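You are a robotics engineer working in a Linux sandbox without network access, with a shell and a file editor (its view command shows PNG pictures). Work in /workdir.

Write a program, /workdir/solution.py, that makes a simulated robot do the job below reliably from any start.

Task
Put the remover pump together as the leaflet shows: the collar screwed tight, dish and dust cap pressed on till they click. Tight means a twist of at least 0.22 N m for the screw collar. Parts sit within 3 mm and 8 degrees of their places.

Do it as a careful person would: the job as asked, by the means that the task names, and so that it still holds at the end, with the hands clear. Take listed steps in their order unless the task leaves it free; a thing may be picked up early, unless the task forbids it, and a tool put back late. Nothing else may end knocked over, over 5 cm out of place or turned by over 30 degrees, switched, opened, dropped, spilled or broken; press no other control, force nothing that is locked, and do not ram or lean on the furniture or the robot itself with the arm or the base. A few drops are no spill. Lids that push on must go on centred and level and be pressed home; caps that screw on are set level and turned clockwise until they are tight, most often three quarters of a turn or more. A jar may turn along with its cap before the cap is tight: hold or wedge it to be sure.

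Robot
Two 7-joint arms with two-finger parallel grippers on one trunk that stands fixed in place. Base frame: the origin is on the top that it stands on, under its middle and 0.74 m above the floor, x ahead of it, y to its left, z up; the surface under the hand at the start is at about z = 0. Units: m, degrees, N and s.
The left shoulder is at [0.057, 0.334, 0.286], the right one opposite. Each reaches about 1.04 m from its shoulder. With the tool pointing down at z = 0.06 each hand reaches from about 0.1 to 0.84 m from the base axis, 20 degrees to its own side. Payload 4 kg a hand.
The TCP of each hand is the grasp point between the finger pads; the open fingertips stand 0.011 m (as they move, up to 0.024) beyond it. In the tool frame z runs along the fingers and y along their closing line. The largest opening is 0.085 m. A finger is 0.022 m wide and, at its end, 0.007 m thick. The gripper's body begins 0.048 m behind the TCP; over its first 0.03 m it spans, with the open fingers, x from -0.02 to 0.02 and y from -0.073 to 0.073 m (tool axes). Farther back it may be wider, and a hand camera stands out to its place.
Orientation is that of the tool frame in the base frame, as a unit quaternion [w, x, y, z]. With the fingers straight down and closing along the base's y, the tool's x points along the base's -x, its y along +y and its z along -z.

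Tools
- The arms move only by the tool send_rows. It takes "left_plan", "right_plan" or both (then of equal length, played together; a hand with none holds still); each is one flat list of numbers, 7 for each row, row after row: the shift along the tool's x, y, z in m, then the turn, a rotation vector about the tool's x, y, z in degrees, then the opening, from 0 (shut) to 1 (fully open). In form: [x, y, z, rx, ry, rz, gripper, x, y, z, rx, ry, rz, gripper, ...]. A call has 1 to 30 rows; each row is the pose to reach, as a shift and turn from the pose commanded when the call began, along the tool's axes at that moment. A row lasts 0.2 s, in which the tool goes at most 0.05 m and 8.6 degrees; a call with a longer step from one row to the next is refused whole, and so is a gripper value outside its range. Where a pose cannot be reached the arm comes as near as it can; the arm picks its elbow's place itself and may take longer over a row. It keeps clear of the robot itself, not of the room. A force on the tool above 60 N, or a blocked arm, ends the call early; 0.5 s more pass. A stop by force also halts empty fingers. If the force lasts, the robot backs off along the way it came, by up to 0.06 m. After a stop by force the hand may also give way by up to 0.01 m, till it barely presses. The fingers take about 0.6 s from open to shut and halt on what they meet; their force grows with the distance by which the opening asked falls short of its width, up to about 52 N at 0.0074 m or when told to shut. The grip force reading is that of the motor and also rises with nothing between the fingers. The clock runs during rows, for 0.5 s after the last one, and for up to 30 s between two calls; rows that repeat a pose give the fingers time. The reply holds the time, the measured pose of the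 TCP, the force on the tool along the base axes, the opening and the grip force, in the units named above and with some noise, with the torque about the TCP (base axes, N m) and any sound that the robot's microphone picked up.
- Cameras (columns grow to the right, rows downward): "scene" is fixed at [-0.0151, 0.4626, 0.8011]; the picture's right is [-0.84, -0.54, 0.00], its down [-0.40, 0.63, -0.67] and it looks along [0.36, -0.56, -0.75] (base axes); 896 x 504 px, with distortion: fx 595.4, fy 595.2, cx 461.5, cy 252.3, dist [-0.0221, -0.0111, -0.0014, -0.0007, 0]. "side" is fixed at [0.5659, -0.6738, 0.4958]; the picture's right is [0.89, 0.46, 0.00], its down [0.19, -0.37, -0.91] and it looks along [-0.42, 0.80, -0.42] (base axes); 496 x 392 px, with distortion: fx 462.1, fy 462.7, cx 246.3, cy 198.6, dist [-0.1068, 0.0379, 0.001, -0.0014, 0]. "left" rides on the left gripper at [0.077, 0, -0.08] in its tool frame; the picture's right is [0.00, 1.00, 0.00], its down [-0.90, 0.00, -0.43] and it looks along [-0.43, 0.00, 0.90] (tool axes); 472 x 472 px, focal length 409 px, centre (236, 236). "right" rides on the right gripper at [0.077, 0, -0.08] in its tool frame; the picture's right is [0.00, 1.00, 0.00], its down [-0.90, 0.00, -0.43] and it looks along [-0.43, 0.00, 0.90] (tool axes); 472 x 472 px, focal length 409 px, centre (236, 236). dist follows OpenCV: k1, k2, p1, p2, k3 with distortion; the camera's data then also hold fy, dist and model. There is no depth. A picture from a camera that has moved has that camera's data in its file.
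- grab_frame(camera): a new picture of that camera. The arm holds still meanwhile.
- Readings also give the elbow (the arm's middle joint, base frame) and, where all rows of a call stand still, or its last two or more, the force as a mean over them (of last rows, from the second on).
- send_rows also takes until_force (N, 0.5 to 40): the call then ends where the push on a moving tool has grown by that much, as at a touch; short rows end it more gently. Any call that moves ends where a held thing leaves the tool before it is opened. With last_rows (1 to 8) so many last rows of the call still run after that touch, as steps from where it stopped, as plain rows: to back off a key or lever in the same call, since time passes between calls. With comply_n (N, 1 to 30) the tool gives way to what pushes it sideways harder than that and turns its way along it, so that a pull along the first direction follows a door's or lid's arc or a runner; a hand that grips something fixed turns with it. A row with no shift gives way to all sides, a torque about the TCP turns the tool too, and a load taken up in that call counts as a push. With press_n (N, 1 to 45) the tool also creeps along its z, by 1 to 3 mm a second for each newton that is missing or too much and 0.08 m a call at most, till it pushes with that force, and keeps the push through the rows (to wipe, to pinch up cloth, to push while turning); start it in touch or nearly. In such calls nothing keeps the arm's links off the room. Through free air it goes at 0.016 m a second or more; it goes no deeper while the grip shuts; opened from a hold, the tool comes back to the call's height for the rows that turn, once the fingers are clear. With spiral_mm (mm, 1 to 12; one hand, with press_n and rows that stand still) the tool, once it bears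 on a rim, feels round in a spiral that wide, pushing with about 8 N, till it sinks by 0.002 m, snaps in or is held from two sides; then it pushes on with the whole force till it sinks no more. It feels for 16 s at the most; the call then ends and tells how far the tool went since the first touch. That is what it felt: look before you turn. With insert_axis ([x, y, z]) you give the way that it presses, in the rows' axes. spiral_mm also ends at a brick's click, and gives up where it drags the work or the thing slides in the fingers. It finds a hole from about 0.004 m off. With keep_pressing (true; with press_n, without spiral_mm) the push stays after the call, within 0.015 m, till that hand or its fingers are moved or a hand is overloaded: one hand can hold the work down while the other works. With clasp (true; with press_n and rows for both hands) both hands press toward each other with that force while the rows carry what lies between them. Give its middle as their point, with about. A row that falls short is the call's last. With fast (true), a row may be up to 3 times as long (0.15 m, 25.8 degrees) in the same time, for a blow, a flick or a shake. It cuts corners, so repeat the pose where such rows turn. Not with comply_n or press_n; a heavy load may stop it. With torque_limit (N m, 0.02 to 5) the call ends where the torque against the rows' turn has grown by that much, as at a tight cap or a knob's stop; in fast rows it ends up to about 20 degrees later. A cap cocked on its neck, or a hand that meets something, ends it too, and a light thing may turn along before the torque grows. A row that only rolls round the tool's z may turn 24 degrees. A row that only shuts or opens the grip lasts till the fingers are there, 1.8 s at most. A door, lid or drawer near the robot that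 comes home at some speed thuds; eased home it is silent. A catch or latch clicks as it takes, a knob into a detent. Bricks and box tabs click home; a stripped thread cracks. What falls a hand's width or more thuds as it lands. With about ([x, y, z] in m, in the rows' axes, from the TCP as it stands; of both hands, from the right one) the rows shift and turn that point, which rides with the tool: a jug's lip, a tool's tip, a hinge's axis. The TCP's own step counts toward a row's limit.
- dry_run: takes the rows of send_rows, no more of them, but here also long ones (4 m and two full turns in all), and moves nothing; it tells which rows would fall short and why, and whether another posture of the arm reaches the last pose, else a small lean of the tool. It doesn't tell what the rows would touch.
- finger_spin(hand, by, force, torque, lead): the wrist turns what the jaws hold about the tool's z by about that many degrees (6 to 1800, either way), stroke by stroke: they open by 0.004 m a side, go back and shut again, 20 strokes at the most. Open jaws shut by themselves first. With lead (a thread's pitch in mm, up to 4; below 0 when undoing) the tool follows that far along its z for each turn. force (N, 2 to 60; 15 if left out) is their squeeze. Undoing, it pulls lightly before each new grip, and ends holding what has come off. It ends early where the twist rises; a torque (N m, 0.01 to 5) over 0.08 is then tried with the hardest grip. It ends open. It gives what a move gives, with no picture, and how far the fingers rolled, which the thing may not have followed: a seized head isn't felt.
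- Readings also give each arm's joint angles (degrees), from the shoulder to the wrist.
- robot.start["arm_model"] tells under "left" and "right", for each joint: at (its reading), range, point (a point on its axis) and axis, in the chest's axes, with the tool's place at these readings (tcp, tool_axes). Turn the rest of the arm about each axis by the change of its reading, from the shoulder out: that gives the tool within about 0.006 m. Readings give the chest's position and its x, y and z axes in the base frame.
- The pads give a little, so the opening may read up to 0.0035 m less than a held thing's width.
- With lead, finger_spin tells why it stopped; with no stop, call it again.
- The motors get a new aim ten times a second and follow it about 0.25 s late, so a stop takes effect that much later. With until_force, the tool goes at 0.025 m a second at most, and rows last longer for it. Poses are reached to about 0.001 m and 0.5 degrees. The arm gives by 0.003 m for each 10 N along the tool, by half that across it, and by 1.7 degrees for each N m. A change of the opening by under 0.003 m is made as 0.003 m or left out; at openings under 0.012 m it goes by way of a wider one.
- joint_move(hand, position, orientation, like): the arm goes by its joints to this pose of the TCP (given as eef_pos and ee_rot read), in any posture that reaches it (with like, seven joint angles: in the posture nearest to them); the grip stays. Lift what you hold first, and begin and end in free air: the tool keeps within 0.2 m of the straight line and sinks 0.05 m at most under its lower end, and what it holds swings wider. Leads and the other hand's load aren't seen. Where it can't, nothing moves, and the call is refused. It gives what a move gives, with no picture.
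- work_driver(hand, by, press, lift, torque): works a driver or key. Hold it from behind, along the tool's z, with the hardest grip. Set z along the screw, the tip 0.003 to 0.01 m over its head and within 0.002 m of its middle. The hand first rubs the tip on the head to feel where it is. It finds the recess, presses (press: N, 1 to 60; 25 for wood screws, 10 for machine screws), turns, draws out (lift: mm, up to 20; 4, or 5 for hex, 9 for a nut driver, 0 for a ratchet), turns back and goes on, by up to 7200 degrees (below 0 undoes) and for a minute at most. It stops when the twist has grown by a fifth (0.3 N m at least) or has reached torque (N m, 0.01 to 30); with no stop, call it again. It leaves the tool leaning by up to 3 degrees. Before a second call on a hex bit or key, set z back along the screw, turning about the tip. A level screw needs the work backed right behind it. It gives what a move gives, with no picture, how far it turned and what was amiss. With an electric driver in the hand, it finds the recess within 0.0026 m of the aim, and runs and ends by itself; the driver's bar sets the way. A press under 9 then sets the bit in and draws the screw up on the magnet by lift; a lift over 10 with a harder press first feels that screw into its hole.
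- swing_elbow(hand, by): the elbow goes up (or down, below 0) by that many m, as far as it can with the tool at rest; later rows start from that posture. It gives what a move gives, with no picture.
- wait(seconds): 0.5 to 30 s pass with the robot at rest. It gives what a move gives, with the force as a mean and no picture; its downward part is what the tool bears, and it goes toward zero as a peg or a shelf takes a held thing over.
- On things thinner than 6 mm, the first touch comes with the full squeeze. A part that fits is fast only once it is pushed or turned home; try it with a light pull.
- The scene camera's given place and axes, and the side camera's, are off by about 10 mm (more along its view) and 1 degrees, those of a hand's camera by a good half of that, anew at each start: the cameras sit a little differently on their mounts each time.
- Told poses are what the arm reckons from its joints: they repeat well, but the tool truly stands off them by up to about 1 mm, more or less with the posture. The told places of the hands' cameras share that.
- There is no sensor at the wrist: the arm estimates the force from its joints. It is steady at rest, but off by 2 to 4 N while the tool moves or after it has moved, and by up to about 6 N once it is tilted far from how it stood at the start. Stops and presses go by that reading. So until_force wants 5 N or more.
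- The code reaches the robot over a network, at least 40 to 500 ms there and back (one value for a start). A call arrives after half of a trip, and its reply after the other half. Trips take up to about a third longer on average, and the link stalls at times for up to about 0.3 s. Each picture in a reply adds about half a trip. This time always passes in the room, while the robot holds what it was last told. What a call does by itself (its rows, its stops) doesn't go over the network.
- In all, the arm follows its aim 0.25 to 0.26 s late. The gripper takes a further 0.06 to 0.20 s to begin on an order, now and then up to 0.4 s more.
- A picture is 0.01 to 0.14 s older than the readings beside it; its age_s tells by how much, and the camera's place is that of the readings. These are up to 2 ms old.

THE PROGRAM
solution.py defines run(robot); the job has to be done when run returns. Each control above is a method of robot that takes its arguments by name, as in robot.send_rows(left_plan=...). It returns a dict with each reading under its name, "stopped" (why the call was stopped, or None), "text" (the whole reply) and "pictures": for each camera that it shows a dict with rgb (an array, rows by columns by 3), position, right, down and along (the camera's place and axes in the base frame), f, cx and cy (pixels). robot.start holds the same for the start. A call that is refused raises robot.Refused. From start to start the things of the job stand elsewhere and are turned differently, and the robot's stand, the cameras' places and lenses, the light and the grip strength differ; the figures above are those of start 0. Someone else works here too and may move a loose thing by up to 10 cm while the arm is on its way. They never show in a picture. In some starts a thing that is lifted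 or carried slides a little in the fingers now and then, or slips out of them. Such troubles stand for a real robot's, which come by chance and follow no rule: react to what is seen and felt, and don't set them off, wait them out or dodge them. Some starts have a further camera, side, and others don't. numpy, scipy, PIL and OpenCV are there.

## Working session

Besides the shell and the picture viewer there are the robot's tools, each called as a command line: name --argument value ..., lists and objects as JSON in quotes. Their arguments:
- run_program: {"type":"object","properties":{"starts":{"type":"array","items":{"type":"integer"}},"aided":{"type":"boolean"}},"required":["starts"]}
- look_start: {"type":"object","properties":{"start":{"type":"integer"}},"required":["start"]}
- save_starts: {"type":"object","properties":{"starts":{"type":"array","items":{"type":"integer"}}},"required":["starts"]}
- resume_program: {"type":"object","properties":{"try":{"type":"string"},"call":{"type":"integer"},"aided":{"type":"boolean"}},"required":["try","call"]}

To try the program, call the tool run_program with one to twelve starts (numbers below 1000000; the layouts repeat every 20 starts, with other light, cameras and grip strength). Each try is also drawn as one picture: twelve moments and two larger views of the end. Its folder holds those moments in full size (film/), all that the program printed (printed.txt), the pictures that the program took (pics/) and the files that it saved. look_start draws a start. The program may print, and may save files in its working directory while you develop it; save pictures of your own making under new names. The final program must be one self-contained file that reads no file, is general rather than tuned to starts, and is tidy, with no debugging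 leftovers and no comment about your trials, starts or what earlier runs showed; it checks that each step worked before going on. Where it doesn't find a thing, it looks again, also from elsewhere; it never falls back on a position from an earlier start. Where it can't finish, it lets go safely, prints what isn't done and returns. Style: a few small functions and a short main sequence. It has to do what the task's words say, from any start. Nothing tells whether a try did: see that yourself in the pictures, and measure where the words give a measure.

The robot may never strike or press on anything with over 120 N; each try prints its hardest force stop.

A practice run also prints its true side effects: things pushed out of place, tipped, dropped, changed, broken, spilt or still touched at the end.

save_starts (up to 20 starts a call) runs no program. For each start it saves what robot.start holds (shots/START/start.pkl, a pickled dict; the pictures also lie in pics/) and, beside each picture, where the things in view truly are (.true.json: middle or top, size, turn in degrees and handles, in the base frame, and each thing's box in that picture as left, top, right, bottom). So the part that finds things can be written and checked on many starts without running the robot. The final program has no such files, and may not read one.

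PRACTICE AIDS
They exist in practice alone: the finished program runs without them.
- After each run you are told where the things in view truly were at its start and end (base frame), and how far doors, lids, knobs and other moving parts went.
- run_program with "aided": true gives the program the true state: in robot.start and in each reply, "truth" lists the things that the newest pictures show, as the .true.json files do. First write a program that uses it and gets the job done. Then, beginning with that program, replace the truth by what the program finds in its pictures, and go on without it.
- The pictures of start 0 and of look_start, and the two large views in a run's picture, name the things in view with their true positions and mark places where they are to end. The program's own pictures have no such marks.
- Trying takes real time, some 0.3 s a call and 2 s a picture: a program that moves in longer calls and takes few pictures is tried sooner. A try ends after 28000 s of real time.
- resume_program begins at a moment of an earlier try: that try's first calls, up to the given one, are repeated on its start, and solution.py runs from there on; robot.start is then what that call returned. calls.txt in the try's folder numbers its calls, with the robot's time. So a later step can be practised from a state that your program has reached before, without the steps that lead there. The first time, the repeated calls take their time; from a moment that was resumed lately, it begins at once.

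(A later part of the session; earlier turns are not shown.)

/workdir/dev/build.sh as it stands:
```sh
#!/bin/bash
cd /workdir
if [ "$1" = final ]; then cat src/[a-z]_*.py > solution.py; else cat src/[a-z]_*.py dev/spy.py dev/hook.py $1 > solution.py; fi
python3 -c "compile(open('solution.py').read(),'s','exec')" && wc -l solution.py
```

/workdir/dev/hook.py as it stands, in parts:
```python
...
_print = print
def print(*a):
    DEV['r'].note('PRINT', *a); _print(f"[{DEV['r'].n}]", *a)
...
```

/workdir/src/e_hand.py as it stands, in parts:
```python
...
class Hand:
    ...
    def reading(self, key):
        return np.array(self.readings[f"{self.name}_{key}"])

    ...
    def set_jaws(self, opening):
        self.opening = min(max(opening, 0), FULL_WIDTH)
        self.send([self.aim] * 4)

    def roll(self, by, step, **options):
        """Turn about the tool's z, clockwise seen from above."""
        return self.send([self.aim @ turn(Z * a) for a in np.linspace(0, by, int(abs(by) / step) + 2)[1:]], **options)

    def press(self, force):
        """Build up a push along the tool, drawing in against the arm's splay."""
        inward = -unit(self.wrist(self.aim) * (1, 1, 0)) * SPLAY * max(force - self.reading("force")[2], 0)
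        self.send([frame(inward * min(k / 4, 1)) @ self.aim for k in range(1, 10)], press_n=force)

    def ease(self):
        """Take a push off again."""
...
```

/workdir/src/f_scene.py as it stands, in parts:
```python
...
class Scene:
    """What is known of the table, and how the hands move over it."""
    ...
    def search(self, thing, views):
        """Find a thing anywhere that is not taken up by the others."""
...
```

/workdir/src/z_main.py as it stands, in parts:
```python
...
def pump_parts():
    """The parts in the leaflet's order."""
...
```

```bash
cd /workdir && ls runs/078_start405 && grep -n -i "force\|stop" runs/078_start405/calls.txt | grep -v until_force | head -20; sed -n 1,3p runs/078_start405/calls.txt | cut -c1-400; cat dev/t
```

```text
calls.txt
film
film.png
pics
printed.txt
solution.py
1 1.0 s send_rows
2 5.6 s joint_move
3 6.7 s send_rows
#!/bin/bash
/workdir/dev/tr.sh $1 $2 $3 300 | sed -e 's/ M=\[[^]]*\]//' -e 's/, / /g' -e "s/'press_n'/pn/" -e 's/stopped in row [0-9]* ([a-z]* hand)//' | cut -c1-${4:-170}
```

```bash
cd /workdir && sed -n 175,275p runs/078_start405/calls.txt | cut -c1-220; cat dev/spy.py dev/hook.py
```

```text
175 352.4 s send_rows
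176 352.8 s grab_frame
177 354.3 s send_rows
178 356.3 s send_rows
179 359.1 s send_rows
180 366.4 s send_rows
181 367.9 s send_rows
182 369.4 s send_rows
183 371.3 s send_rows
184 372.4 s send_rows
185 377.1 s send_rows
186 377.6 s grab_frame
187 379.1 s send_rows
188 381.3 s send_rows
189 384.2 s send_rows
190 391.6 s send_rows
191 393.1 s send_rows
192 394.7 s send_rows
193 396.7 s send_rows
194 397.8 s send_rows
195 402.5 s send_rows
196 403.0 s grab_frame
197 404.4 s send_rows
198 406.3 s send_rows
199 409.0 s send_rows
200 415.8 s send_rows
201 417.3 s send_rows
202 418.9 s send_rows
203 420.8 s send_rows
204 421.9 s send_rows
205 425.9 s send_rows
206 426.3 s grab_frame
207 427.7 s send_rows
208 429.8 s send_rows
209 432.5 s send_rows
210 434.8 s send_rows
211 437.1 s send_rows
212 440.5 s send_rows
213 443.1 s send_rows
214 445.8 s send_rows
215 447.2 s send_rows
216 449.8 s send_rows
217 451.1 s send_rows
218 453.2 s send_rows
219 454.5 s send_rows
220 455.6 s send_rows
221 455.9 s grab_frame
222 457.4 s send_rows
223 457.8 s grab_frame
224 459.1 s dry_run
225 461.9 s send_rows
226 462.2 s grab_frame
227 466.7 s send_rows
228 467.2 s grab_frame
229 470.1 s send_rows
230 472.2 s send_rows
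231 474.3 s send_rows
232 474.6 s dry_run
233 477.9 s send_rows
234 478.2 s grab_frame
235 480.0 s send_rows
236 482.6 s send_rows
237 485.3 s send_rows
238 486.9 s send_rows
239 488.4 s send_rows
240 489.7 s send_rows
241 491.8 s send_rows
242 492.9 s send_rows
243 494.0 s send_rows
244 494.4 s grab_frame
245 495.9 s send_rows
246 496.3 s grab_frame
247 497.2 s dry_run
248 498.9 s send_rows
249 500.5 s send_rows
250 503.6 s send_rows
251 506.4 s send_rows
252 509.1 s send_rows
253 510.5 s send_rows
254 512.3 s send_rows
255 513.9 s send_rows
256 515.0 s send_rows
257 516.6 s send_rows
258 516.9 s grab_frame
259 518.4 s send_rows
260 518.8 s grab_frame
261 520.2 s dry_run
262 522.6 s send_rows
263 523.0 s grab_frame
264 527.6 s send_rows
265 528.0 s grab_frame
266 531.1 s send_rows
267 533.0 s send_rows
268 535.1 s send_rows
269 535.5 s dry_run
270 538.6 s send_rows
271 538.9 s grab_frame
272 540.8 s send_rows
273 545.5 s send_rows
274 548.2 s send_rows
275 549.7 s send_rows


# ---- development only
import pickle, sys, time, builtins
np.set_printoptions(precision=2,suppress=True,linewidth=200)
class Spy:
    def __init__(s,robot):
        s.r=robot; s.start=robot.start; s.Refused=robot.Refused; s.log=[]; s.last=robot.start; s.f=open('trace.txt','w'); s.n=0
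        s.truth=robot.start.get('truth'); s.tag=''
    def T(s,n):
        for t in s.truth:
            if n in t['name'] and 'leaflet' not in t['name']: return t
    def note(s,*a):
        builtins.print('##',*a,file=s.f); s.f.flush()
    def __getattr__(s,name):
        def f(**kw):
            o=getattr(s.r,name)(**kw); s.n+=1
            if 'truth' in o: s.truth=o['truth']
            if name=='grab_frame':
                o['state']={k:v for k,v in s.last.items() if k!='pictures'}; o['name']=f'{s.n}{s.tag}'; s.log.append(o)
                s.f.write(f'{s.n} picture {kw["camera"]} {s.tag}\n')
            elif 'time' in o:
                s.last=o; h=kw.get('hand') or ('left' if 'left_plan' in kw else 'right')
                std=('time','left_','right_','chest','left joints','right joints')
                extra=[l for l in o['text'].split('\n') if not l.startswith(std)]
                opt={k:v for k,v in kw.items() if not k.endswith('_plan') and k not in('hand','position','orientation','like')}
                s.f.write(f"{s.n} {h[0]} t={o['time']} p={np.round(np.array(o[h+'_eef_pos'])*1e3,1).tolist()} F={o[h+'_force']} M={o[h+'_moment']} w={o[h+'_grip_width']*1e3:.1f}/{o[h+'_grip_force']} {opt or ''} {extra or ''} q={[int(x) for x in o[h+'_joint angles']]}\n".replace(', ',' '))
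            else: s.f.write(f"{s.n} {name} {o['text']}\n")
            s.f.flush(); return o
        return f
    def save(s):
        for o in s.log:
            for p in o['pictures'].values(): p['jpg']=cv2.imencode('.jpg',p.pop('rgb'),[1,96,cv2.IMWRITE_JPEG_SAMPLING_FACTOR,cv2.IMWRITE_JPEG_SAMPLING_FACTOR_444])[1]
        pickle.dump(s.log,open('log.pkl','wb'))


# ---- development only
import os, traceback
_run, _fit, _agreement, _sight, _best = run, fit, agreement, sight, Scene.best
DEV = {}
def _names(sh):
    for n, s in dict(board=BOARD, leaflet=LEAFLET, seal=SEAL, barrel=BARREL, spring=SPRING, plunger=PLUNGER, collar=COLLAR, dish=DISH, cap=CAP).items():
        if s is sh or s is getattr(sh, 'shape', None): return n
    return 'bottle'
def _err(sh, p):
    n = _names(sh); r = DEV['r']
    t = r.truth and n not in ('board', 'leaflet') and r.T(n)
    if not t: return ''
    c = middle(BOTTLE if n == 'bottle' else sh, p)
    return f" err={np.round((c - t['centre']) * 1e3, 1).tolist()} true_tilt={t['tilt']}"
def _draw(views, things, tag):
    ims = []
    for v in views[-2:]:
        im = cv2.resize(v.rgb[..., ::-1], None, fx=1.5, fy=1.5, interpolation=cv2.INTER_CUBIC)
        for k, (sh, pose) in enumerate(things):
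            for p in v.outline(sh, pose, things[:k] + things[k + 1:])[1]:
                cv2.circle(im, tuple(int(x) for x in ((p + .5) * 1.5 - .5) * 16), 12, (0, 0, 255) if k == 0 else (0, 255, 255), -1, cv2.LINE_AA, 4)
        cv2.putText(im, f'{v.n} {tag}', (3, 18), 0, .6, (255, 0, 255), 2); ims.append(im)
    cv2.imwrite(f'o{views[-1].n:03d}_{tag}.jpg', np.hstack(ims))
def fit(things, views, *a, **k):
    out = _fit(things, views, *a, **k); who = sys._getframe(1).f_code.co_name
    if 'measure' in (sys._getframe(2).f_code.co_name, sys._getframe(3).f_code.co_name): who = 'measure'
    if who in ('measure', 'take'):
        _report(who, things, out, views)
    elif who == 'sight' or who == '<listcomp>' and sys._getframe(2).f_code.co_name == 'sight': DEV['pending'].append((things, out))
    return out
def sight(scene, part, guesses, freedom, views):
    DEV['pending'] = []; pose = None
    try:
        pose = _sight(scene, part, guesses, freedom, views); return pose
    finally:
        ev = [evidence((part.shape, o[1]), (t[0][0], o[0]), views) for t, o in DEV['pending']]
        k = int(np.argmax([e - .1 * (i > 0) for i, e in enumerate(ev)])); t, o = DEV['pending'][k]
        _report('sight', t, o, views, 'k=%d ev=%s' % (k, np.round(ev, 2)))
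def _report(who, things, out, views, extra=''):
    if True:
        placed = [(t[0], p) for t, p in zip(things, out)]
        for i, (sh, p) in enumerate(placed):
            DEV['r'].note(who, _names(sh), np.round(p[:3, 3] * 1e3, 1).tolist(), 'tilt %.1f' % angle(p[:3, 2], Z), 'moved', np.round((p - things[i][1])[:3, 3] * 1e3, 1).tolist(), 'agr %.2f' % _agreement(sh, p, views, placed[:i] + placed[i + 1:]), _err(sh, p), extra if i else '')
        if len(views) <= 2:
            _draw(views, placed, _names(placed[-1][0]))
            DEV['fits'].append(dict(who=who, views=[v.n for v in views], mount=views[-1].mount.copy(), things=[(_names(t[0]), getattr(t[0], 'sections', None), t[1], t[2], p) for t, p in zip(things, out)]))
_look = Hand.look
def look(self):
    v = _look(self); v.rgb = DEV['r'].log[-1]['pictures'][self.name]['rgb']; v.n = DEV['r'].n; return v
Hand.look = look
_search = Scene.search
def search(self, thing, views):
    t = time.process_time(); _search(self, thing, views)
    DEV['r'].note('search', thing.name, '%.1fs' % (time.process_time() - t), *(('NOT FOUND',) if thing.pose is None else (np.round(thing.pose[:3, 3] * 1e3, 1).tolist(), 'tilt %.0f' % angle(thing.pose[:3, 2], Z), 'agr %.2f' % _agreement(thing.shape, thing.pose, views), _err(thing.shape, thing.pose))))
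Scene.search = search
def best(self, options, obstacles, back):
    t = time.process_time(); o = _best(self, options, obstacles, back); h = o.hand
    DEV['r'].note('best', sys._getframe(1).f_code.co_name, len(options), h.name, 'cost %.1f strain %.1f' % (o.cost, h.strain(o.tool)), 'span %.2f' % np.linalg.norm(h.wrist(o.tool)), np.round(np.hstack(h.posture(o.tool))).tolist(), 'gaps', np.round(np.minimum(gaps(o.tool, o.opening, obstacles), .099) * 1e3).astype(int).tolist(), o.grip and o.grip.pitch, '%.1fs' % (time.process_time() - t))
    return o
Scene.best = best
_cal = Scene.calibrate
def calibrate(self, hand, views):
    try: _cal(self, hand, views)
    finally: DEV['r'].note('calibrate', hand.name, '%.2f %.2f' % (_agreement(BOARD, self.board.pose, views), _agreement(BOTTLE, self.bottle.pose, views)), np.round(hand.mount[:3, 3] * 1e3, 1), np.round(turn_of(hand.mount), 2), _err(BOTTLE, self.bottle.pose))
Scene.calibrate = calibrate
_print = print
def print(*a):
    DEV['r'].note('PRINT', *a); _print(f"[{DEV['r'].n}]", *a)
_init = Scene.__init__
def init(self, *a):
    _init(self, *a); DEV['scene'] = self
Scene.__init__ = init
def run(robot):
    DEV['r'] = r = Spy(robot); DEV['fits'] = []
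    try: _run(r)
    except Exception: _print(traceback.format_exc()[-900:])
    finally:
        r.save(); pickle.dump(dict(fits=DEV['fits'], mounts={h.name: h.mount for h in DEV['scene'].hands}), open('fits.pkl', 'wb'))
_travel = Scene.travel
def travel(self, hand, goal):
    g = gaps(goal, hand.opening, self.obstacles()).min()
    if g < .02: DEV['r'].note('travel', sys._getframe(1).f_code.co_name, 'gap %.1f' % (g * 1e3))
    _travel(self, hand, goal)
Scene.travel = travel
def agreement(shape, pose, views, others=()):
    a = _agreement(shape, pose, views, others)
    if sys._getframe(2).f_code.co_name == 'unthread': DEV['r'].note('unthread', _names(shape), 'z %.1f agr %.2f' % (pose[2, 3] * 1e3, a))
    return a
```

```bash
cd /workdir && for f in runs/0[4-7]*/trace.txt; do grep -H -i "above\|60 N\|overload" $f | cut -c1-420; done | head -40
```

```text
runs/045_start312/trace.txt:441 r t=739.5 p=[354.0 -34.1 58.7] F=[0.0 0.8 0.4] M=[-0.1 -0.13 -0.08] w=18.1/0.1  ['stops so far: 1 the hardest at 60 N' 'stopped in row 5 (right hand): the force on the tool passed its limit at 60 N (the readings are from after the stop); the commanded pose is now the measured one'] q=[29 37 -22 110 23 36 83]
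runs/045_start312/trace.txt:442 r t=741.0 p=[353.9 -33.7 58.7] F=[-0.1 1.7 -0.3] M=[-0.04 -0.15 -0.04] w=18.1/0.0 {'until_force': 5} ['stops so far: 1 the hardest at 60 N' "stopped in row 2 (right hand): the force on the tool changed by as much as was asked; the commanded pose now lies on the row's line as far along as the tool got"] q=[29 37 -22 110 23 36 83]
runs/045_start312/trace.txt:443 r t=742.3 p=[354.5 -34.0 59.9] F=[0.5 0.9 -1.1] M=[-0.03 -0.16 -0.01] w=18.1/0.0  ['stops so far: 1 the hardest at 60 N'] q=[28 37 -23 110 23 36 83]
runs/045_start312/trace.txt:444 r t=744.3 p=[354.4 -34.0 59.8] F=[0.6 1.0 -1.2] M=[-0.03 -0.15 -0.01] w=6.3/0.1  ['stops so far: 1 the hardest at 60 N'] q=[28 37 -23 110 23 36 83]
runs/045_start312/trace.txt:445 r t=746.2 p=[355.4 -33.2 58.2] F=[-1.8 -3.3 21.6] M=[0.09 -0.41 -0.04] w=5.6/0.0  ['stops so far: 1 the hardest at 60 N'] q=[30 37 -21 111 24 34 81]
runs/045_start312/trace.txt:446 r t=748.8 p=[250.5 19.2 45.5] F=[0.4 0.3 -1.1] M=[0.1 -0.07 0.07] w=6.3/0.1  ['stops so far: 1 the hardest at 60 N'] q=[45 38 -22 113 23 33 66]
runs/045_start312/trace.txt:447 r t=749.9 p=[253.4 20.4 43.8] F=[-0.1 0.0 -1.2] M=[0.02 -0.24 -0.06] w=6.3/0.1  ['stops so far: 1 the hardest at 60 N'] q=[46 38 -21 114 24 32 65]
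runs/045_start312/trace.txt:448 r t=751.9 p=[253.2 20.3 43.9] F=[-0.2 0.0 -1.2] M=[0.0 -0.25 -0.07] w=14.4/0.0  ['stops so far: 1 the hardest at 60 N'] q=[46 38 -20 114 24 32 65]
runs/045_start312/trace.txt:449 r t=753.0 p=[252.4 20.5 83.7] F=[0.4 0.7 -0.7] M=[-0.07 -0.12 -0.11] w=14.4/0.1  ['stops so far: 1 the hardest at 60 N'] q=[43 33 -24 112 21 38 67]
runs/045_start312/trace.txt:451 r t=755.8 p=[359.1 -33.5 44.6] F=[-6.3 2.7 7.7] M=[0.12 -0.46 0.13] w=18.9/1.0  ['stops so far: 1 the hardest at 60 N'] q=[24 41 -30 110 33 36 106]
runs/045_start312/trace.txt:452 r t=757.2 p=[359.0 -33.9 44.1] F=[0.3 0.4 -0.6] M=[-0.01 0.09 -0.09] w=18.5/0.0 {'until_force': 5} ['stops so far: 1 the hardest at 60 N' "stopped in row 2 (right hand): the force on the tool changed by as much as was asked; the commanded pose now lies on the row's line as far along as the tool got"] q=[24 41 -29 110 33 36 106]
runs/045_start312/trace.txt:453 r t=758.6 p=[359.6 -34.0 44.7] F=[-1.9 2.4 -2.3] M=[-0.22 -0.02 -0.06] w=18.5/0.7  ['stops so far: 1 the hardest at 60 N'] q=[24 41 -30 110 33 37 106]
runs/045_start312/trace.txt:454 r t=760.5 p=[360.8 -33.4 45.7] F=[-2.8 3.9 0.9] M=[-0.21 -0.28 -0.05] w=7.8/1.1  ['stops so far: 1 the hardest at 60 N'] q=[24 41 -30 109 33 37 106]
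runs/045_start312/trace.txt:455 r t=761.6 p=[361.3 -35.2 46.4] F=[-1.3 4.2 -2.4] M=[-0.26 -0.12 -0.11] w=7.8/1.8  ['stops so far: 1 the hardest at 60 N'] q=[23 41 -30 109 33 37 106]
runs/045_start312/trace.txt:456 r t=764.4 p=[246.6 21.0 55.1] F=[0.3 0.8 0.2] M=[-0.03 -0.1 0.04] w=7.0/0.1  ['stops so far: 1 the hardest at 60 N'] q=[40 38 -30 113 32 36 88]
runs/045_start312/trace.txt:457 r t=765.9 p=[246.5 21.8 44.1] F=[0.5 -0.8 -0.9] M=[0.19 -0.18 0.17] w=7.0/0.0  ['stops so far: 1 the hardest at 60 N'] q=[41 40 -29 114 33 34 87]
runs/045_start312/trace.txt:458 r t=767.9 p=[246.8 21.8 44.1] F=[0.8 -0.5 -1.5] M=[0.21 -0.11 0.14] w=15.2/0.1  ['stops so far: 1 the hardest at 60 N'] q=[41 39 -29 114 33 34 87]
runs/045_start312/trace.txt:459 r t=769.0 p=[246.2 22.2 83.2] F=[1.1 0.6 -0.9] M=[-0.07 -0.1 -0.17] w=15.2/0.1  ['stops so far: 1 the hardest at 60 N'] q=[39 35 -32 112 29 39 91]
runs/045_start312/trace.txt:461 r t=772.9 p=[376.6 -40.9 99.7] F=[0.2 1.4 7.1] M=[-0.23 -0.28 -0.12] w=11.8/0.0  ['stops so far: 1 the hardest at 60 N'] q=[6 44 -36 97 5 53 109]
runs/045_start312/trace.txt:495 r t=837.9 p=[370.5 -45.6 58.7] F=[-0.2 0.8 0.1] M=[-0.01 0.03 -0.11] w=18.5/0.1  ['stops so far: 5 the hardest at 84 N' 'stopped in row 5 (right hand): the force on the tool passed its limit at 60 N (the readings are from after the stop); the commanded pose is now the measured one'] q=[28 37 -20 109 20 36 90]
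runs/045_start312/trace.txt:517 r t=881.6 p=[387.4 -36.6 77.1] F=[1.1 0.9 -1.6] M=[-0.15 0.0 -0.09] w=34.4/0.1  ['stops so far: 7 the hardest at 84 N' 'stopped in row 2 (right hand): the force on the tool passed its limit at 60 N (the readings are from after the stop); the commanded pose is now the measured one'] q=[29 35 -18 107 18 36 96]
runs/045_start312/trace.txt:527 r t=905.0 p=[372.3 -45.7 58.8] F=[0.4 0.3 -1.2] M=[0.08 -0.07 0.1] w=17.8/0.1  ['stops so far: 8 the hardest at 84 N' 'stopped in row 5 (right hand): the force on the tool passed its limit at 60 N (the readings are from after the stop); the commanded pose is now the measured one'] q=[28 37 -19 109 19 36 97]
runs/045_start312/trace.txt:638 r t=1114.9 p=[364.1 -68.7 54.5] F=[0.9 0.8 -1.5] M=[-0.14 -0.07 -0.04] w=18.1/0.0  ['stops so far: 16 the hardest at 84 N' 'stopped in row 2 (right hand): the force on the tool passed its limit at 60 N (the readings are from after the stop); the commanded pose is now the measured one'] q=[21 37 -26 113 26 34 112]
runs/077_start391/trace.txt:## best come_above 48 right cost 0.0 strain 0.1 span 0.48 [0.0, 0.0, 0.0, -105.0, -17.0] gaps [2, 3, 9, 3, 1, 1, 6, 2, 29, 52, 44] None 0.1s
runs/077_start391/trace.txt:## travel come_above gap 1.3
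```

```bash
cd /workdir && cat > solution.py <<'EOF'
def run(robot):
    print("\n".join(l for l in robot.start["text"].split("\n") if not l.startswith(("chest",))))
EOF
sed -n 276,300p runs/078_start405/calls.txt | tr '\n' ';'
```

```text
276 551.2 s send_rows;277 552.4 s send_rows;278 554.3 s send_rows;279 555.4 s send_rows;280 556.4 s send_rows;281 556.8 s grab_frame;282 558.3 s send_rows;283 558.7 s grab_frame;284 559.8 s dry_run;285 561.5 s send_rows;286 563.1 s send_rows;287 566.1 s send_rows;288 568.8 s send_rows;289 570.2 s send_rows;290 571.8 s send_rows;291 572.9 s send_rows;292 574.0 s send_rows;293 575.6 s send_rows;294 576.0 s grab_frame;295 577.4 s send_rows;296 577.8 s grab_frame;297 582.7 s send_rows;298 583.8 s send_rows;299 590.4 s joint_move;300 591.5 s send_rows;
```

resume_program --try "078_start405" --call 218

```text
start 405: the program ran to its end; ended at 453 s after 0 calls; force stops 1, the hardest at 86 N; side effects: none; picture: runs/079_start405/film.png
truly, at the start (base frame, m): neck seal middle [0.202, 0.08, 0.02], turned -93.0 degrees; pump barrel middle [0.249, 0.175, 0.024], turned -105.0 degrees; coil spring middle [0.354, 0.07, 0.014], turned 99.0 degrees; pump plunger middle [0.325, 0.248, 0.016], turned 72.0 degrees; screw collar middle [0.217, -0.107, 0.025], turned 51.0 degrees; pump dish middle [0.186, -0.202, 0.018], turned -70.0 degrees; dust cap middle [0.259, -0.209, 0.03], turned 148.0 degrees; remover pump leaflet middle [0.494, 0.001, 0.133], turned -95.0 degrees; pump bottle middle [0.277, -0.015, 0.051], turned -93.0 degrees; ribbon reel middle [0.513, -0.349, 0.015], turned -3.0 degrees; ribbon reel middle [0.466, -0.476, 0.015], turned -3.0 degrees; small work board middle [0.237, -0.012,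 0.037], turned -93.0 degrees
truly, at the end (base frame, m): neck seal middle [0.281, -0.021, 0.09], turned -101.0 degrees; pump barrel middle [0.281, -0.021, 0.06], turned -170.0 degrees; coil spring middle [0.281, -0.022, 0.08], turned 67.0 degrees; pump plunger middle [0.281, -0.021, 0.11], turned 60.0 degrees; screw collar middle [0.281, -0.021, 0.092], turned 36.0 degrees; pump dish middle [0.187, -0.202, 0.018], turned -70.0 degrees; dust cap middle [0.259, -0.209, 0.03], turned 148.0 degrees; pump bottle middle [0.281, -0.021, 0.051], turned -100.0 degrees; small work board middle [0.238, -0.013, 0.037], turned -93.0 degrees; remover pump leaflet middle [0.494, 0.001, 0.133], turned -95.0 degrees; hand towel middle [0.171, -0.905, 0.15], its own corners [[0.033, -1.114, 0.142], [0.041, -1.113, 0.148], [0.046, -1.116, 0.154], [0.04, -1.098, 0.16]], 26% lying open; ribbon reel middle [0.466, -0.476, 0.015], turned -3.0 degrees; ribbon reel middle [0.513, -0.349, 0.015], turned -3.0 degrees
time: 453.2
left_eef_pos: [0.2814, -0.0183, 0.1192]
left_ee_rot: [0.016, 0.716, -0.698, 0.015]
left_force: [-1.2, 0.4, 1.8]
left_mean force: [-1.23, 0.29, 2.06]
left_moment: [-0.02, -0.13, 0.04]
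left_grip_width: 0.0614
left_grip_force: 0.1
left_joint angles: [93.5, 35.3, 54.6, 112.2, -39.9, 51.0, 70.8]
left_elbow: [0.0528, 0.0821, 0.6261]
right_eef_pos: [0.3007, -0.6203, 0.3401]
right_ee_rot: [-0.001, 0.985, 0.175, 0.0]
right_force: [0.8, 2.6, 0.8]
right_mean force: [0.8, 2.65, 0.79]
right_moment: [-0.55, 0.41, -0.17]
right_grip_width: 0.04
right_grip_force: 0.0
right_joint angles: [-50.5, 9.2, 0.1, 90.2, -0.1, 80.7, 70.8]
right_elbow: [0.099, -0.385, 0.7011]
left joints allow a turn about the tool's z of: [210.0, -230.0]
stops so far: 1, the hardest at 86 N
```

resume_program --try "078_start405" --call 212

```text
start 405: the program ran to its end; ended at 441 s after 0 calls; force stops 0; side effects: rp collar is still touched; picture: runs/080_start405/film.png
truly, at the start (base frame, m): neck seal middle [0.202, 0.08, 0.02], turned -93.0 degrees; pump barrel middle [0.249, 0.175, 0.024], turned -105.0 degrees; coil spring middle [0.354, 0.07, 0.014], turned 99.0 degrees; pump plunger middle [0.325, 0.248, 0.016], turned 72.0 degrees; screw collar middle [0.217, -0.107, 0.025], turned 51.0 degrees; pump dish middle [0.186, -0.202, 0.018], turned -70.0 degrees; dust cap middle [0.259, -0.209, 0.03], turned 148.0 degrees; remover pump leaflet middle [0.494, 0.001, 0.133], turned -95.0 degrees; pump bottle middle [0.277, -0.015, 0.051], turned -93.0 degrees; ribbon reel middle [0.513, -0.349, 0.015], turned -3.0 degrees; ribbon reel middle [0.466, -0.476, 0.015], turned -3.0 degrees; small work board middle [0.237, -0.012, 0.037], turned -93.0 degrees
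truly, at the end (base frame, m): neck seal middle [0.281, -0.019, 0.09], turned -101.0 degrees; pump barrel middle [0.281, -0.018, 0.06], turned -173.0 degrees; coil spring middle [0.28, -0.017, 0.08], turned 83.0 degrees; pump plunger middle [0.281, -0.018, 0.11], turned 75.0 degrees; screw collar middle [0.281, -0.018, 0.092], turned 67.0 degrees; pump dish middle [0.187, -0.202, 0.018], turned -70.0 degrees; dust cap middle [0.259, -0.209, 0.03], turned 148.0 degrees; pump bottle middle [0.281, -0.018, 0.05], turned -100.0 degrees; small work board middle [0.237, -0.013, 0.037], turned -93.0 degrees; remover pump leaflet middle [0.494, 0.001, 0.133], turned -95.0 degrees; hand towel middle [0.171, -0.905, 0.15], its own corners [[0.033, -1.114, 0.142], [0.041, -1.113, 0.148], [0.046, -1.116, 0.154], [0.04, -1.098, 0.16]], 26% lying open; ribbon reel middle [0.466, -0.476, 0.015], turned -3.0 degrees; ribbon reel middle [0.513, -0.349, 0.015], turned -3.0 degrees
time: 440.5
left_eef_pos: [0.2802, -0.0166, 0.1192]
left_ee_rot: [0.006, 0.876, -0.482, 0.006]
left_force: [-2.5, 3.2, 45.1]
left_moment: [0.03, 0.16, 0.12]
left_grip_width: 0.0416
left_grip_force: 45.0
left_joint angles: [100.2, 41.8, 67.0, 111.7, -46.9, 58.3, 46.5]
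left_elbow: [0.0191, 0.048, 0.5952]
right_eef_pos: [0.3002, -0.6201, 0.3404]
right_ee_rot: [-0.001, 0.985, 0.175, 0.001]
right_force: [0.7, 3.1, 1.2]
right_moment: [-0.6, 0.39, -0.16]
right_grip_width: 0.04
right_grip_force: 0.1
right_joint angles: [-50.5, 9.2, 0.1, 90.2, -0.1, 80.7, 70.8]
right_elbow: [0.099, -0.385, 0.701]
left joints allow a turn about the tool's z of: [240.0, -160.0]
```

```bash
cd /workdir && cat solution.py | head -5 && ls -d runs/08* && ls keep | tr '\n' ' '
```

```text
def run(robot):
    print("\n".join(l for l in robot.start["text"].split("\n") if not l.startswith(("chest",))))
runs/080_start405
solution_032.py solution_037.py solution_048.py solution_050.py solution_061.py solution_067.py solution_071.py solution_078.py src_032 src_037 src_048 src_050 src_060 src_067 src_071 src_078 
```

```bash
cd /workdir && cat > dev/x405.py <<'EOF'


def _run(robot):
    scene = Scene(robot, pump_parts())
    hand = scene.hands[0]
    hand.opening = .03
    for _ in range(5):
        hand.roll(30, 5, press_n=44, torque_limit=.45)
        _print(hand.readings["time"], hand.reading("eef_pos") * 1e3, hand.reading("force"), hand.reading("moment"), hand.reading("elbow") * 1e3,
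               hand.reading("joint angles"), hand.readings["stopped"], [l for l in hand.readings["text"].split("\n") if l.startswith("stops")])
        if hand.readings["stopped"]:
            hand.press(44)
            _print(" press", hand.readings["time"], hand.reading("eef_pos") * 1e3, hand.reading("force"), hand.reading("moment"), hand.reading("elbow") * 1e3, hand.readings["stopped"])
    hand.ease()
    hand.set_jaws(.062)
EOF
dev/build.sh dev/x405.py; for k in 160 161 162 163 164 165 166 167 168 169 170 171 172 173 174; do sed -n ${k}p runs/078_start405/calls.txt; done | tr '\n' ';'; ls runs/078_start405/film
```

```text
1522 solution.py
160 321.3 s send_rows;161 321.7 s grab_frame;162 322.8 s dry_run;163 324.5 s send_rows;164 325.7 s send_rows;165 327.8 s send_rows;166 328.2 s grab_frame;167 329.7 s send_rows;168 331.8 s send_rows;169 334.5 s send_rows;170 341.8 s send_rows;171 343.4 s send_rows;172 344.9 s send_rows;173 346.8 s send_rows;174 347.9 s send_rows;00_0s.png
01_27s.png
02_55s.png
03_100s.png
04_128s.png
05_163s.png
06_205s.png
07_264s.png
08_332s.png
09_392s.png
10_492s.png
11_592s.png
```

resume_program --try "078_start405" --call 212

```text
start 405: the program ran to its end; ended at 467 s after 13 calls; force stops 1, the hardest at 86 N; side effects: none; picture: runs/081_start405/film.png
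truly, at the start (base frame, m): neck seal middle [0.202, 0.08, 0.02], turned -93.0 degrees; pump barrel middle [0.249, 0.175, 0.024], turned -105.0 degrees; coil spring middle [0.354, 0.07, 0.014], turned 99.0 degrees; pump plunger middle [0.325, 0.248, 0.016], turned 72.0 degrees; screw collar middle [0.217, -0.107, 0.025], turned 51.0 degrees; pump dish middle [0.186, -0.202, 0.018], turned -70.0 degrees; dust cap middle [0.259, -0.209, 0.03], turned 148.0 degrees; remover pump leaflet middle [0.494, 0.001, 0.133], turned -95.0 degrees; pump bottle middle [0.277, -0.015, 0.051], turned -93.0 degrees; ribbon reel middle [0.513, -0.349, 0.015], turned -3.0 degrees; ribbon reel middle [0.466, -0.476, 0.015], turned -3.0 degrees; small work board middle [0.237, -0.012, 0.037], turned -93.0 degrees
truly, at the end (base frame, m): pump plunger middle [0.284, -0.024, 0.11], turned 59.0 degrees; screw collar middle [0.284, -0.024, 0.092], turned 35.0 degrees; pump dish middle [0.187, -0.203, 0.018], turned -70.0 degrees; dust cap middle [0.26, -0.21, 0.03], turned 148.0 degrees; pump bottle middle [0.284, -0.024, 0.051], turned -101.0 degrees; small work board middle [0.238, -0.013, 0.037], turned -93.0 degrees; remover pump leaflet middle [0.494, 0.001, 0.133], turned -95.0 degrees; hand towel middle [0.171, -0.905, 0.15], its own corners [[0.033, -1.114, 0.142], [0.041, -1.113, 0.148], [0.046, -1.116, 0.154], [0.04, -1.098, 0.16]], 26% lying open; ribbon reel middle [0.466, -0.476, 0.015], turned -3.0 degrees; ribbon reel middle [0.513, -0.349, 0.015], turned -3.0 degrees
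443.1 [280.2 -17.3 119.5] [-1.6  0.6  4.3] [-0.2   0.13  0.06] [ 41.9  71.2 616.9] [ 95.7  37.3  58.  111.3 -40.6  53.7  69. ] stopped in row 7 (left hand): the force on the tool passed its limit at 86 N (the readings are from after the stop); the commanded pose is now the measured one ['stops so far: 1, the hardest at 86 N']
 press 445.8 [280.6 -17.7 119.3] [-7.5  4.4 43.9] [0.06 0.17 0.05] [ 44.9  74.1 620. ] None
447.2 [280.9 -17.7 119.4] [0.6 1.2 3.7] [-0.13  0.32  0.14] [ 48.1  77.1 622. ] [ 94.7  36.3  56.3 111.9 -40.3  52.2  69.8] stopped in row 2 (left hand): the torque grew by the amount asked; the commanded pose is now the measured one ['stops so far: 1, the hardest at 86 N']
 press 449.8 [281.5 -18.2 119. ] [-4.6  6.9 45.5] [0.06 0.27 0.1 ] [ 50.1  79.2 624.1] None
451.1 [281.4 -18.8 119.3] [-1.6  0.4  4.4] [0.01 0.02 0.03] [ 52.1  80.9 625. ] [ 93.7  35.5  54.8 112.1 -39.9  51.2  70.2] stopped in row 2 (left hand): the torque grew by the amount asked; the commanded pose is now the measured one ['stops so far: 1, the hardest at 86 N']
 press 453.8 [282.2 -19.1 119. ] [-6.7  5.  43.2] [0.2  0.14 0.08] [ 54.1  83.9 627. ] None
455.0 [282.8 -19.2 119.1] [0.3 0.3 3.9] [-0.03  0.27  0.04] [ 56.9  86.  627.9] [ 92.7  34.8  53.4 112.4 -39.5  50.1  70.5] stopped in row 2 (left hand): the torque grew by the amount asked; the commanded pose is now the measured one ['stops so far: 1, the hardest at 86 N']
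 press 457.8 [283.  -19.6 118.9] [-2.5  5.9 43.6] [0.16 0.36 0.02] [ 59.   87.9 629.8] None
459.0 [282.9 -19.7 119.1] [-2.   0.1  3.8] [0.21 0.03 0.14] [ 60.1  89.  630.9] [ 91.8  34.2  52.  112.5 -39.   49.3  70.7] stopped in row 2 (left hand): the torque grew by the amount asked; the commanded pose is now the measured one ['stops so far: 1, the hardest at 86 N']
 press 461.6 [283.6 -20.3 119. ] [-6.8  5.6 45.3] [0.51 0.22 0.11] [ 63.1  91.9 633.1] None
```

View /workdir/runs/080_start405/film.png

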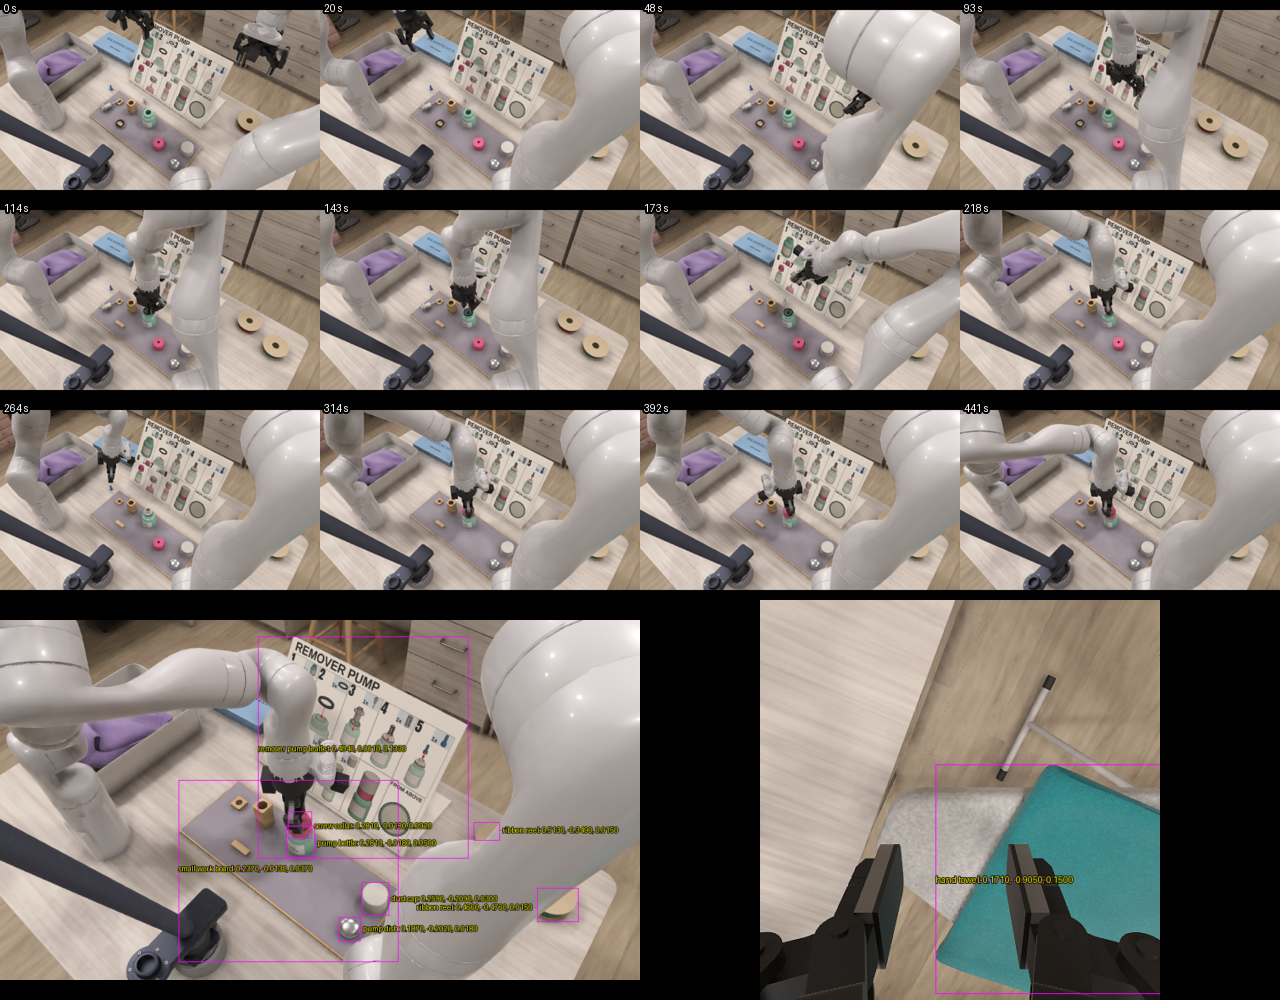

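```bash
cd /workdir && python3 - <<'EOF'
import glob,re
for f in sorted(glob.glob('runs/0[4-7]*/trace.txt')):
    L=open(f).read().split('\n')
    P=[l for l in L if "'press_n': 20}" in l]
    T=[l for l in L if "'torque_limit': 0.45" in l]
    if not T or not P: continue
    q=lambda l: re.search(r'q=\[(.*)\]',l).group(1)
    print(f[5:17], P[0].split()[1], len(P)//2, 'first', q(P[0]), '| tighten', q(T[0]), '| last', q(T[-1]), 'LIMIT' if any('passed its limit' in l for l in P+T) else '')
EOF
```

```text
049_start330 l 4 first 64 29 9 103 -6 47 -83 | tighten 103 62 89 105 -63 82 -2 | last 92 40 55 104 -40 57 110 
049_start331 l 4 first 91 34 71 121 -42 53 -43 | tighten 94 48 86 122 -55 66 1 | last 70 24 37 121 -23 41 120 
049_start332 l 4 first 90 43 53 94 -39 62 -56 | tighten 98 58 78 94 -58 77 -12 | last 92 46 58 95 -44 63 52 
049_start333 r 4 first 8 68 -99 118 67 87 88 | tighten 8 67 -96 118 67 84 58 | last 8 49 -77 118 56 63 -25 
049_start334 r 4 first 8 66 -91 104 67 85 99 | tighten 8 65 -88 105 67 82 69 | last 9 55 -75 104 57 70 11 
049_start335 l 4 first 89 54 88 112 -57 75 -31 | tighten 88 63 95 113 -64 84 4 | last 86 48 78 113 -54 66 75 
049_start336 r 4 first 13 60 -79 96 61 77 109 | tighten 14 62 -80 96 63 78 77 | last 18 52 -65 95 51 67 17 
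049_start337 l 4 first 101 39 63 109 -42 58 -48 | tighten 104 44 70 109 -48 62 -12 | last 71 28 14 108 -10 44 118 
049_start338 l 4 first 84 51 79 107 -54 71 -37 | tighten 85 57 84 107 -59 76 -3 | last 75 39 58 107 -41 56 81 
049_start339 l 4 first 51 21 9 118 -5 40 -84 | tighten 96 56 92 120 -59 75 5 | last 89 35 66 120 -44 52 86 
060_start360 r 4 first 8 70 -94 104 70 90 97 | tighten 8 66 -89 104 67 83 70 | last 9 55 -75 103 58 70 10 
060_start361 r 4 first 19 66 -84 90 66 84 109 | tighten 20 59 -73 90 59 75 83 | last 33 43 -40 90 32 56 -33 
060_start362 r 4 first 9 56 -75 98 58 73 110 | tighten 8 61 -80 98 63 78 76 | last 21 40 -44 99 34 53 -55 
060_start363 l 4 first 91 51 85 114 -55 71 -31 | tighten 91 63 95 115 -63 83 5 | last 90 56 88 114 -59 75 -27 
060_start364 l 4 first 89 50 69 95 -50 70 -46 | tighten 90 58 77 94 -58 77 -12 | last 75 41 42 93 -32 58 96 
060_start365 l 4 first 56 26 -1 109 1 44 -91 | tighten 103 49 78 111 -54 68 -6 | last 87 32 44 110 -31 48 82 
060_start366 r 4 first 14 63 -87 104 64 81 101 | tighten 15 64 -87 104 66 81 71 | last 18 47 -65 104 50 61 -20 
060_start367 l 4 first 80 28 45 114 -27 47 -61 | tighten 97 53 85 115 -57 71 0 | last 92 39 67 115 -45 56 54 
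060_start368 l 4 first 105 43 83 122 -50 63 -33 | tighten 105 42 81 124 -51 60 -3 | last 92 27 54 124 -33 43 61 
060_start369 r 4 first 1 71 -99 112 69 91 91 | tighten 1 66 -92 113 67 83 63 | last 2 48 -72 113 54 61 -24 
```

```bash
cd /workdir && sed -i 's/range(5)/range(9)/; s/hand.roll(30, 5,/hand.roll(6, 3,/' dev/x405.py && dev/build.sh dev/x405.py
```

```text
1522 solution.py
```

resume_program --try "078_start405" --call 212

```text
start 405: the program ran to its end; ended at 471 s after 17 calls; force stops 0; side effects: none; picture: runs/082_start405/film.png
truly, at the start (base frame, m): neck seal middle [0.202, 0.08, 0.02], turned -93.0 degrees; pump barrel middle [0.249, 0.175, 0.024], turned -105.0 degrees; coil spring middle [0.354, 0.07, 0.014], turned 99.0 degrees; pump plunger middle [0.325, 0.248, 0.016], turned 72.0 degrees; screw collar middle [0.217, -0.107, 0.025], turned 51.0 degrees; pump dish middle [0.186, -0.202, 0.018], turned -70.0 degrees; dust cap middle [0.259, -0.209, 0.03], turned 148.0 degrees; remover pump leaflet middle [0.494, 0.001, 0.133], turned -95.0 degrees; pump bottle middle [0.277, -0.015, 0.051], turned -93.0 degrees; ribbon reel middle [0.513, -0.349, 0.015], turned -3.0 degrees; ribbon reel middle [0.466, -0.476, 0.015], turned -3.0 degrees; small work board middle [0.237, -0.012, 0.037], turned -93.0 degrees
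truly, at the end (base frame, m): pump plunger middle [0.283, -0.023, 0.11], turned 73.0 degrees; screw collar middle [0.283, -0.024, 0.092], turned 34.0 degrees; pump dish middle [0.187, -0.202, 0.018], turned -70.0 degrees; dust cap middle [0.26, -0.21, 0.03], turned 148.0 degrees; pump bottle middle [0.283, -0.024, 0.051], turned -102.0 degrees; small work board middle [0.238, -0.013, 0.037], turned -93.0 degrees; remover pump leaflet middle [0.494, 0.001, 0.133], turned -95.0 degrees; hand towel middle [0.171, -0.905, 0.15], its own corners [[0.033, -1.114, 0.142], [0.041, -1.113, 0.148], [0.046, -1.116, 0.154], [0.04, -1.098, 0.16]], 26% lying open; ribbon reel middle [0.466, -0.476, 0.015], turned -3.0 degrees; ribbon reel middle [0.513, -0.349, 0.015], turned -3.0 degrees
442.1 [280.5 -17.  119.1] [-1.6  2.8 42.2] [-0.15 -0.11  0.14] [ 24.2  52.  600. ] [ 99.3  41.   65.2 111.5 -45.7  57.5  51.1] None []
443.6 [280.6 -17.3 119.3] [-0.2  3.2 41.8] [-0.27  0.29  0.09] [ 28.3  57.1 604. ] [ 98.5  40.   63.4 111.4 -44.4  56.4  56.1] None []
445.2 [280.6 -17.2 119.3] [-1.9  3.6 44.2] [0.04 0.32 0.18] [ 33.  62. 609.] [ 97.7  39.   61.7 111.5 -43.3  55.3  60.8] None []
446.7 [280.9 -17.4 119.2] [-1.5  1.2 43.7] [0.26 0.07 0.08] [ 37.9  65.9 612.9] [ 96.6  38.2  59.8 111.3 -42.   54.5  65.5] None []
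448.1 [281.1 -17.6 119.2] [-1.6  3.  43.6] [-0.03  0.25  0.22] [ 42.9  69.9 616.1] [ 95.5  37.5  57.9 111.1 -40.8  53.8  69.9] None []
449.5 [280.5 -17.8 119.4] [-0.9  0.7  2.7] [0.02 0.11 0.06] [ 45.8  74.1 619.9] [ 94.9  36.8  56.6 111.2 -39.8  53.1  71.7] stopped in row 3 (left hand): the torque grew by the amount asked; the commanded pose is now the measured one []
 press 452.2 [281.  -18.1 119. ] [-6.2  5.  44.6] [0.21 0.23 0.08] [ 49.1  77.1 621.9] None
453.6 [281.4 -18.5 119.2] [-0.5 -0.5  4.9] [0.1  0.14 0.08] [ 50.9  78.  622.9] [ 94.   36.   55.2 111.5 -39.5  52.   72.2] stopped in row 3 (left hand): the torque grew by the amount asked; the commanded pose is now the measured one []
 press 456.4 [281.8 -19.  118.9] [-3.9  3.3 43.5] [0.29 0.17 0.12] [ 53.   81.  624.9] None
457.7 [281.8 -19.2 119.2] [-2.   0.   3.4] [ 0.02 -0.05  0.19] [ 55.1  82.  626. ] [ 93.1  35.3  53.9 111.8 -39.1  51.1  72.4] stopped in row 3 (left hand): the torque grew by the amount asked; the commanded pose is now the measured one []
 press 460.3 [282.1 -19.8 118.9] [-6.7  5.7 43.2] [0.29 0.   0.17] [ 57.   84.1 628.2] None
461.7 [282.3 -20.1 119.2] [-2.2  0.2  3.4] [-0.04 -0.13  0.16] [ 58.  86. 629.] [ 92.4  34.8  52.7 111.9 -38.7  50.3  72.4] stopped in row 3 (left hand): the torque grew by the amount asked; the commanded pose is now the measured one []
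 press 464.4 [282.9 -20.6 119. ] [-6.2  4.3 44.6] [ 0.15 -0.02  0.12] [ 60.1  87.9 630. ] None
```

```bash
cd /workdir && dev/build.sh final && cmp solution.py keep/solution_078.py && echo same && grep -n -i "open(\|pickle\|truth\|DEV\b\|imwrite" solution.py; grep -n "print(" solution.py
```

```text
1383 solution.py
same
1368:            print(f"Trouble with the {part.name}: {trouble}")
1383:    print("Not done: " + ", ".join(left) if left else "The pump is assembled.")
```

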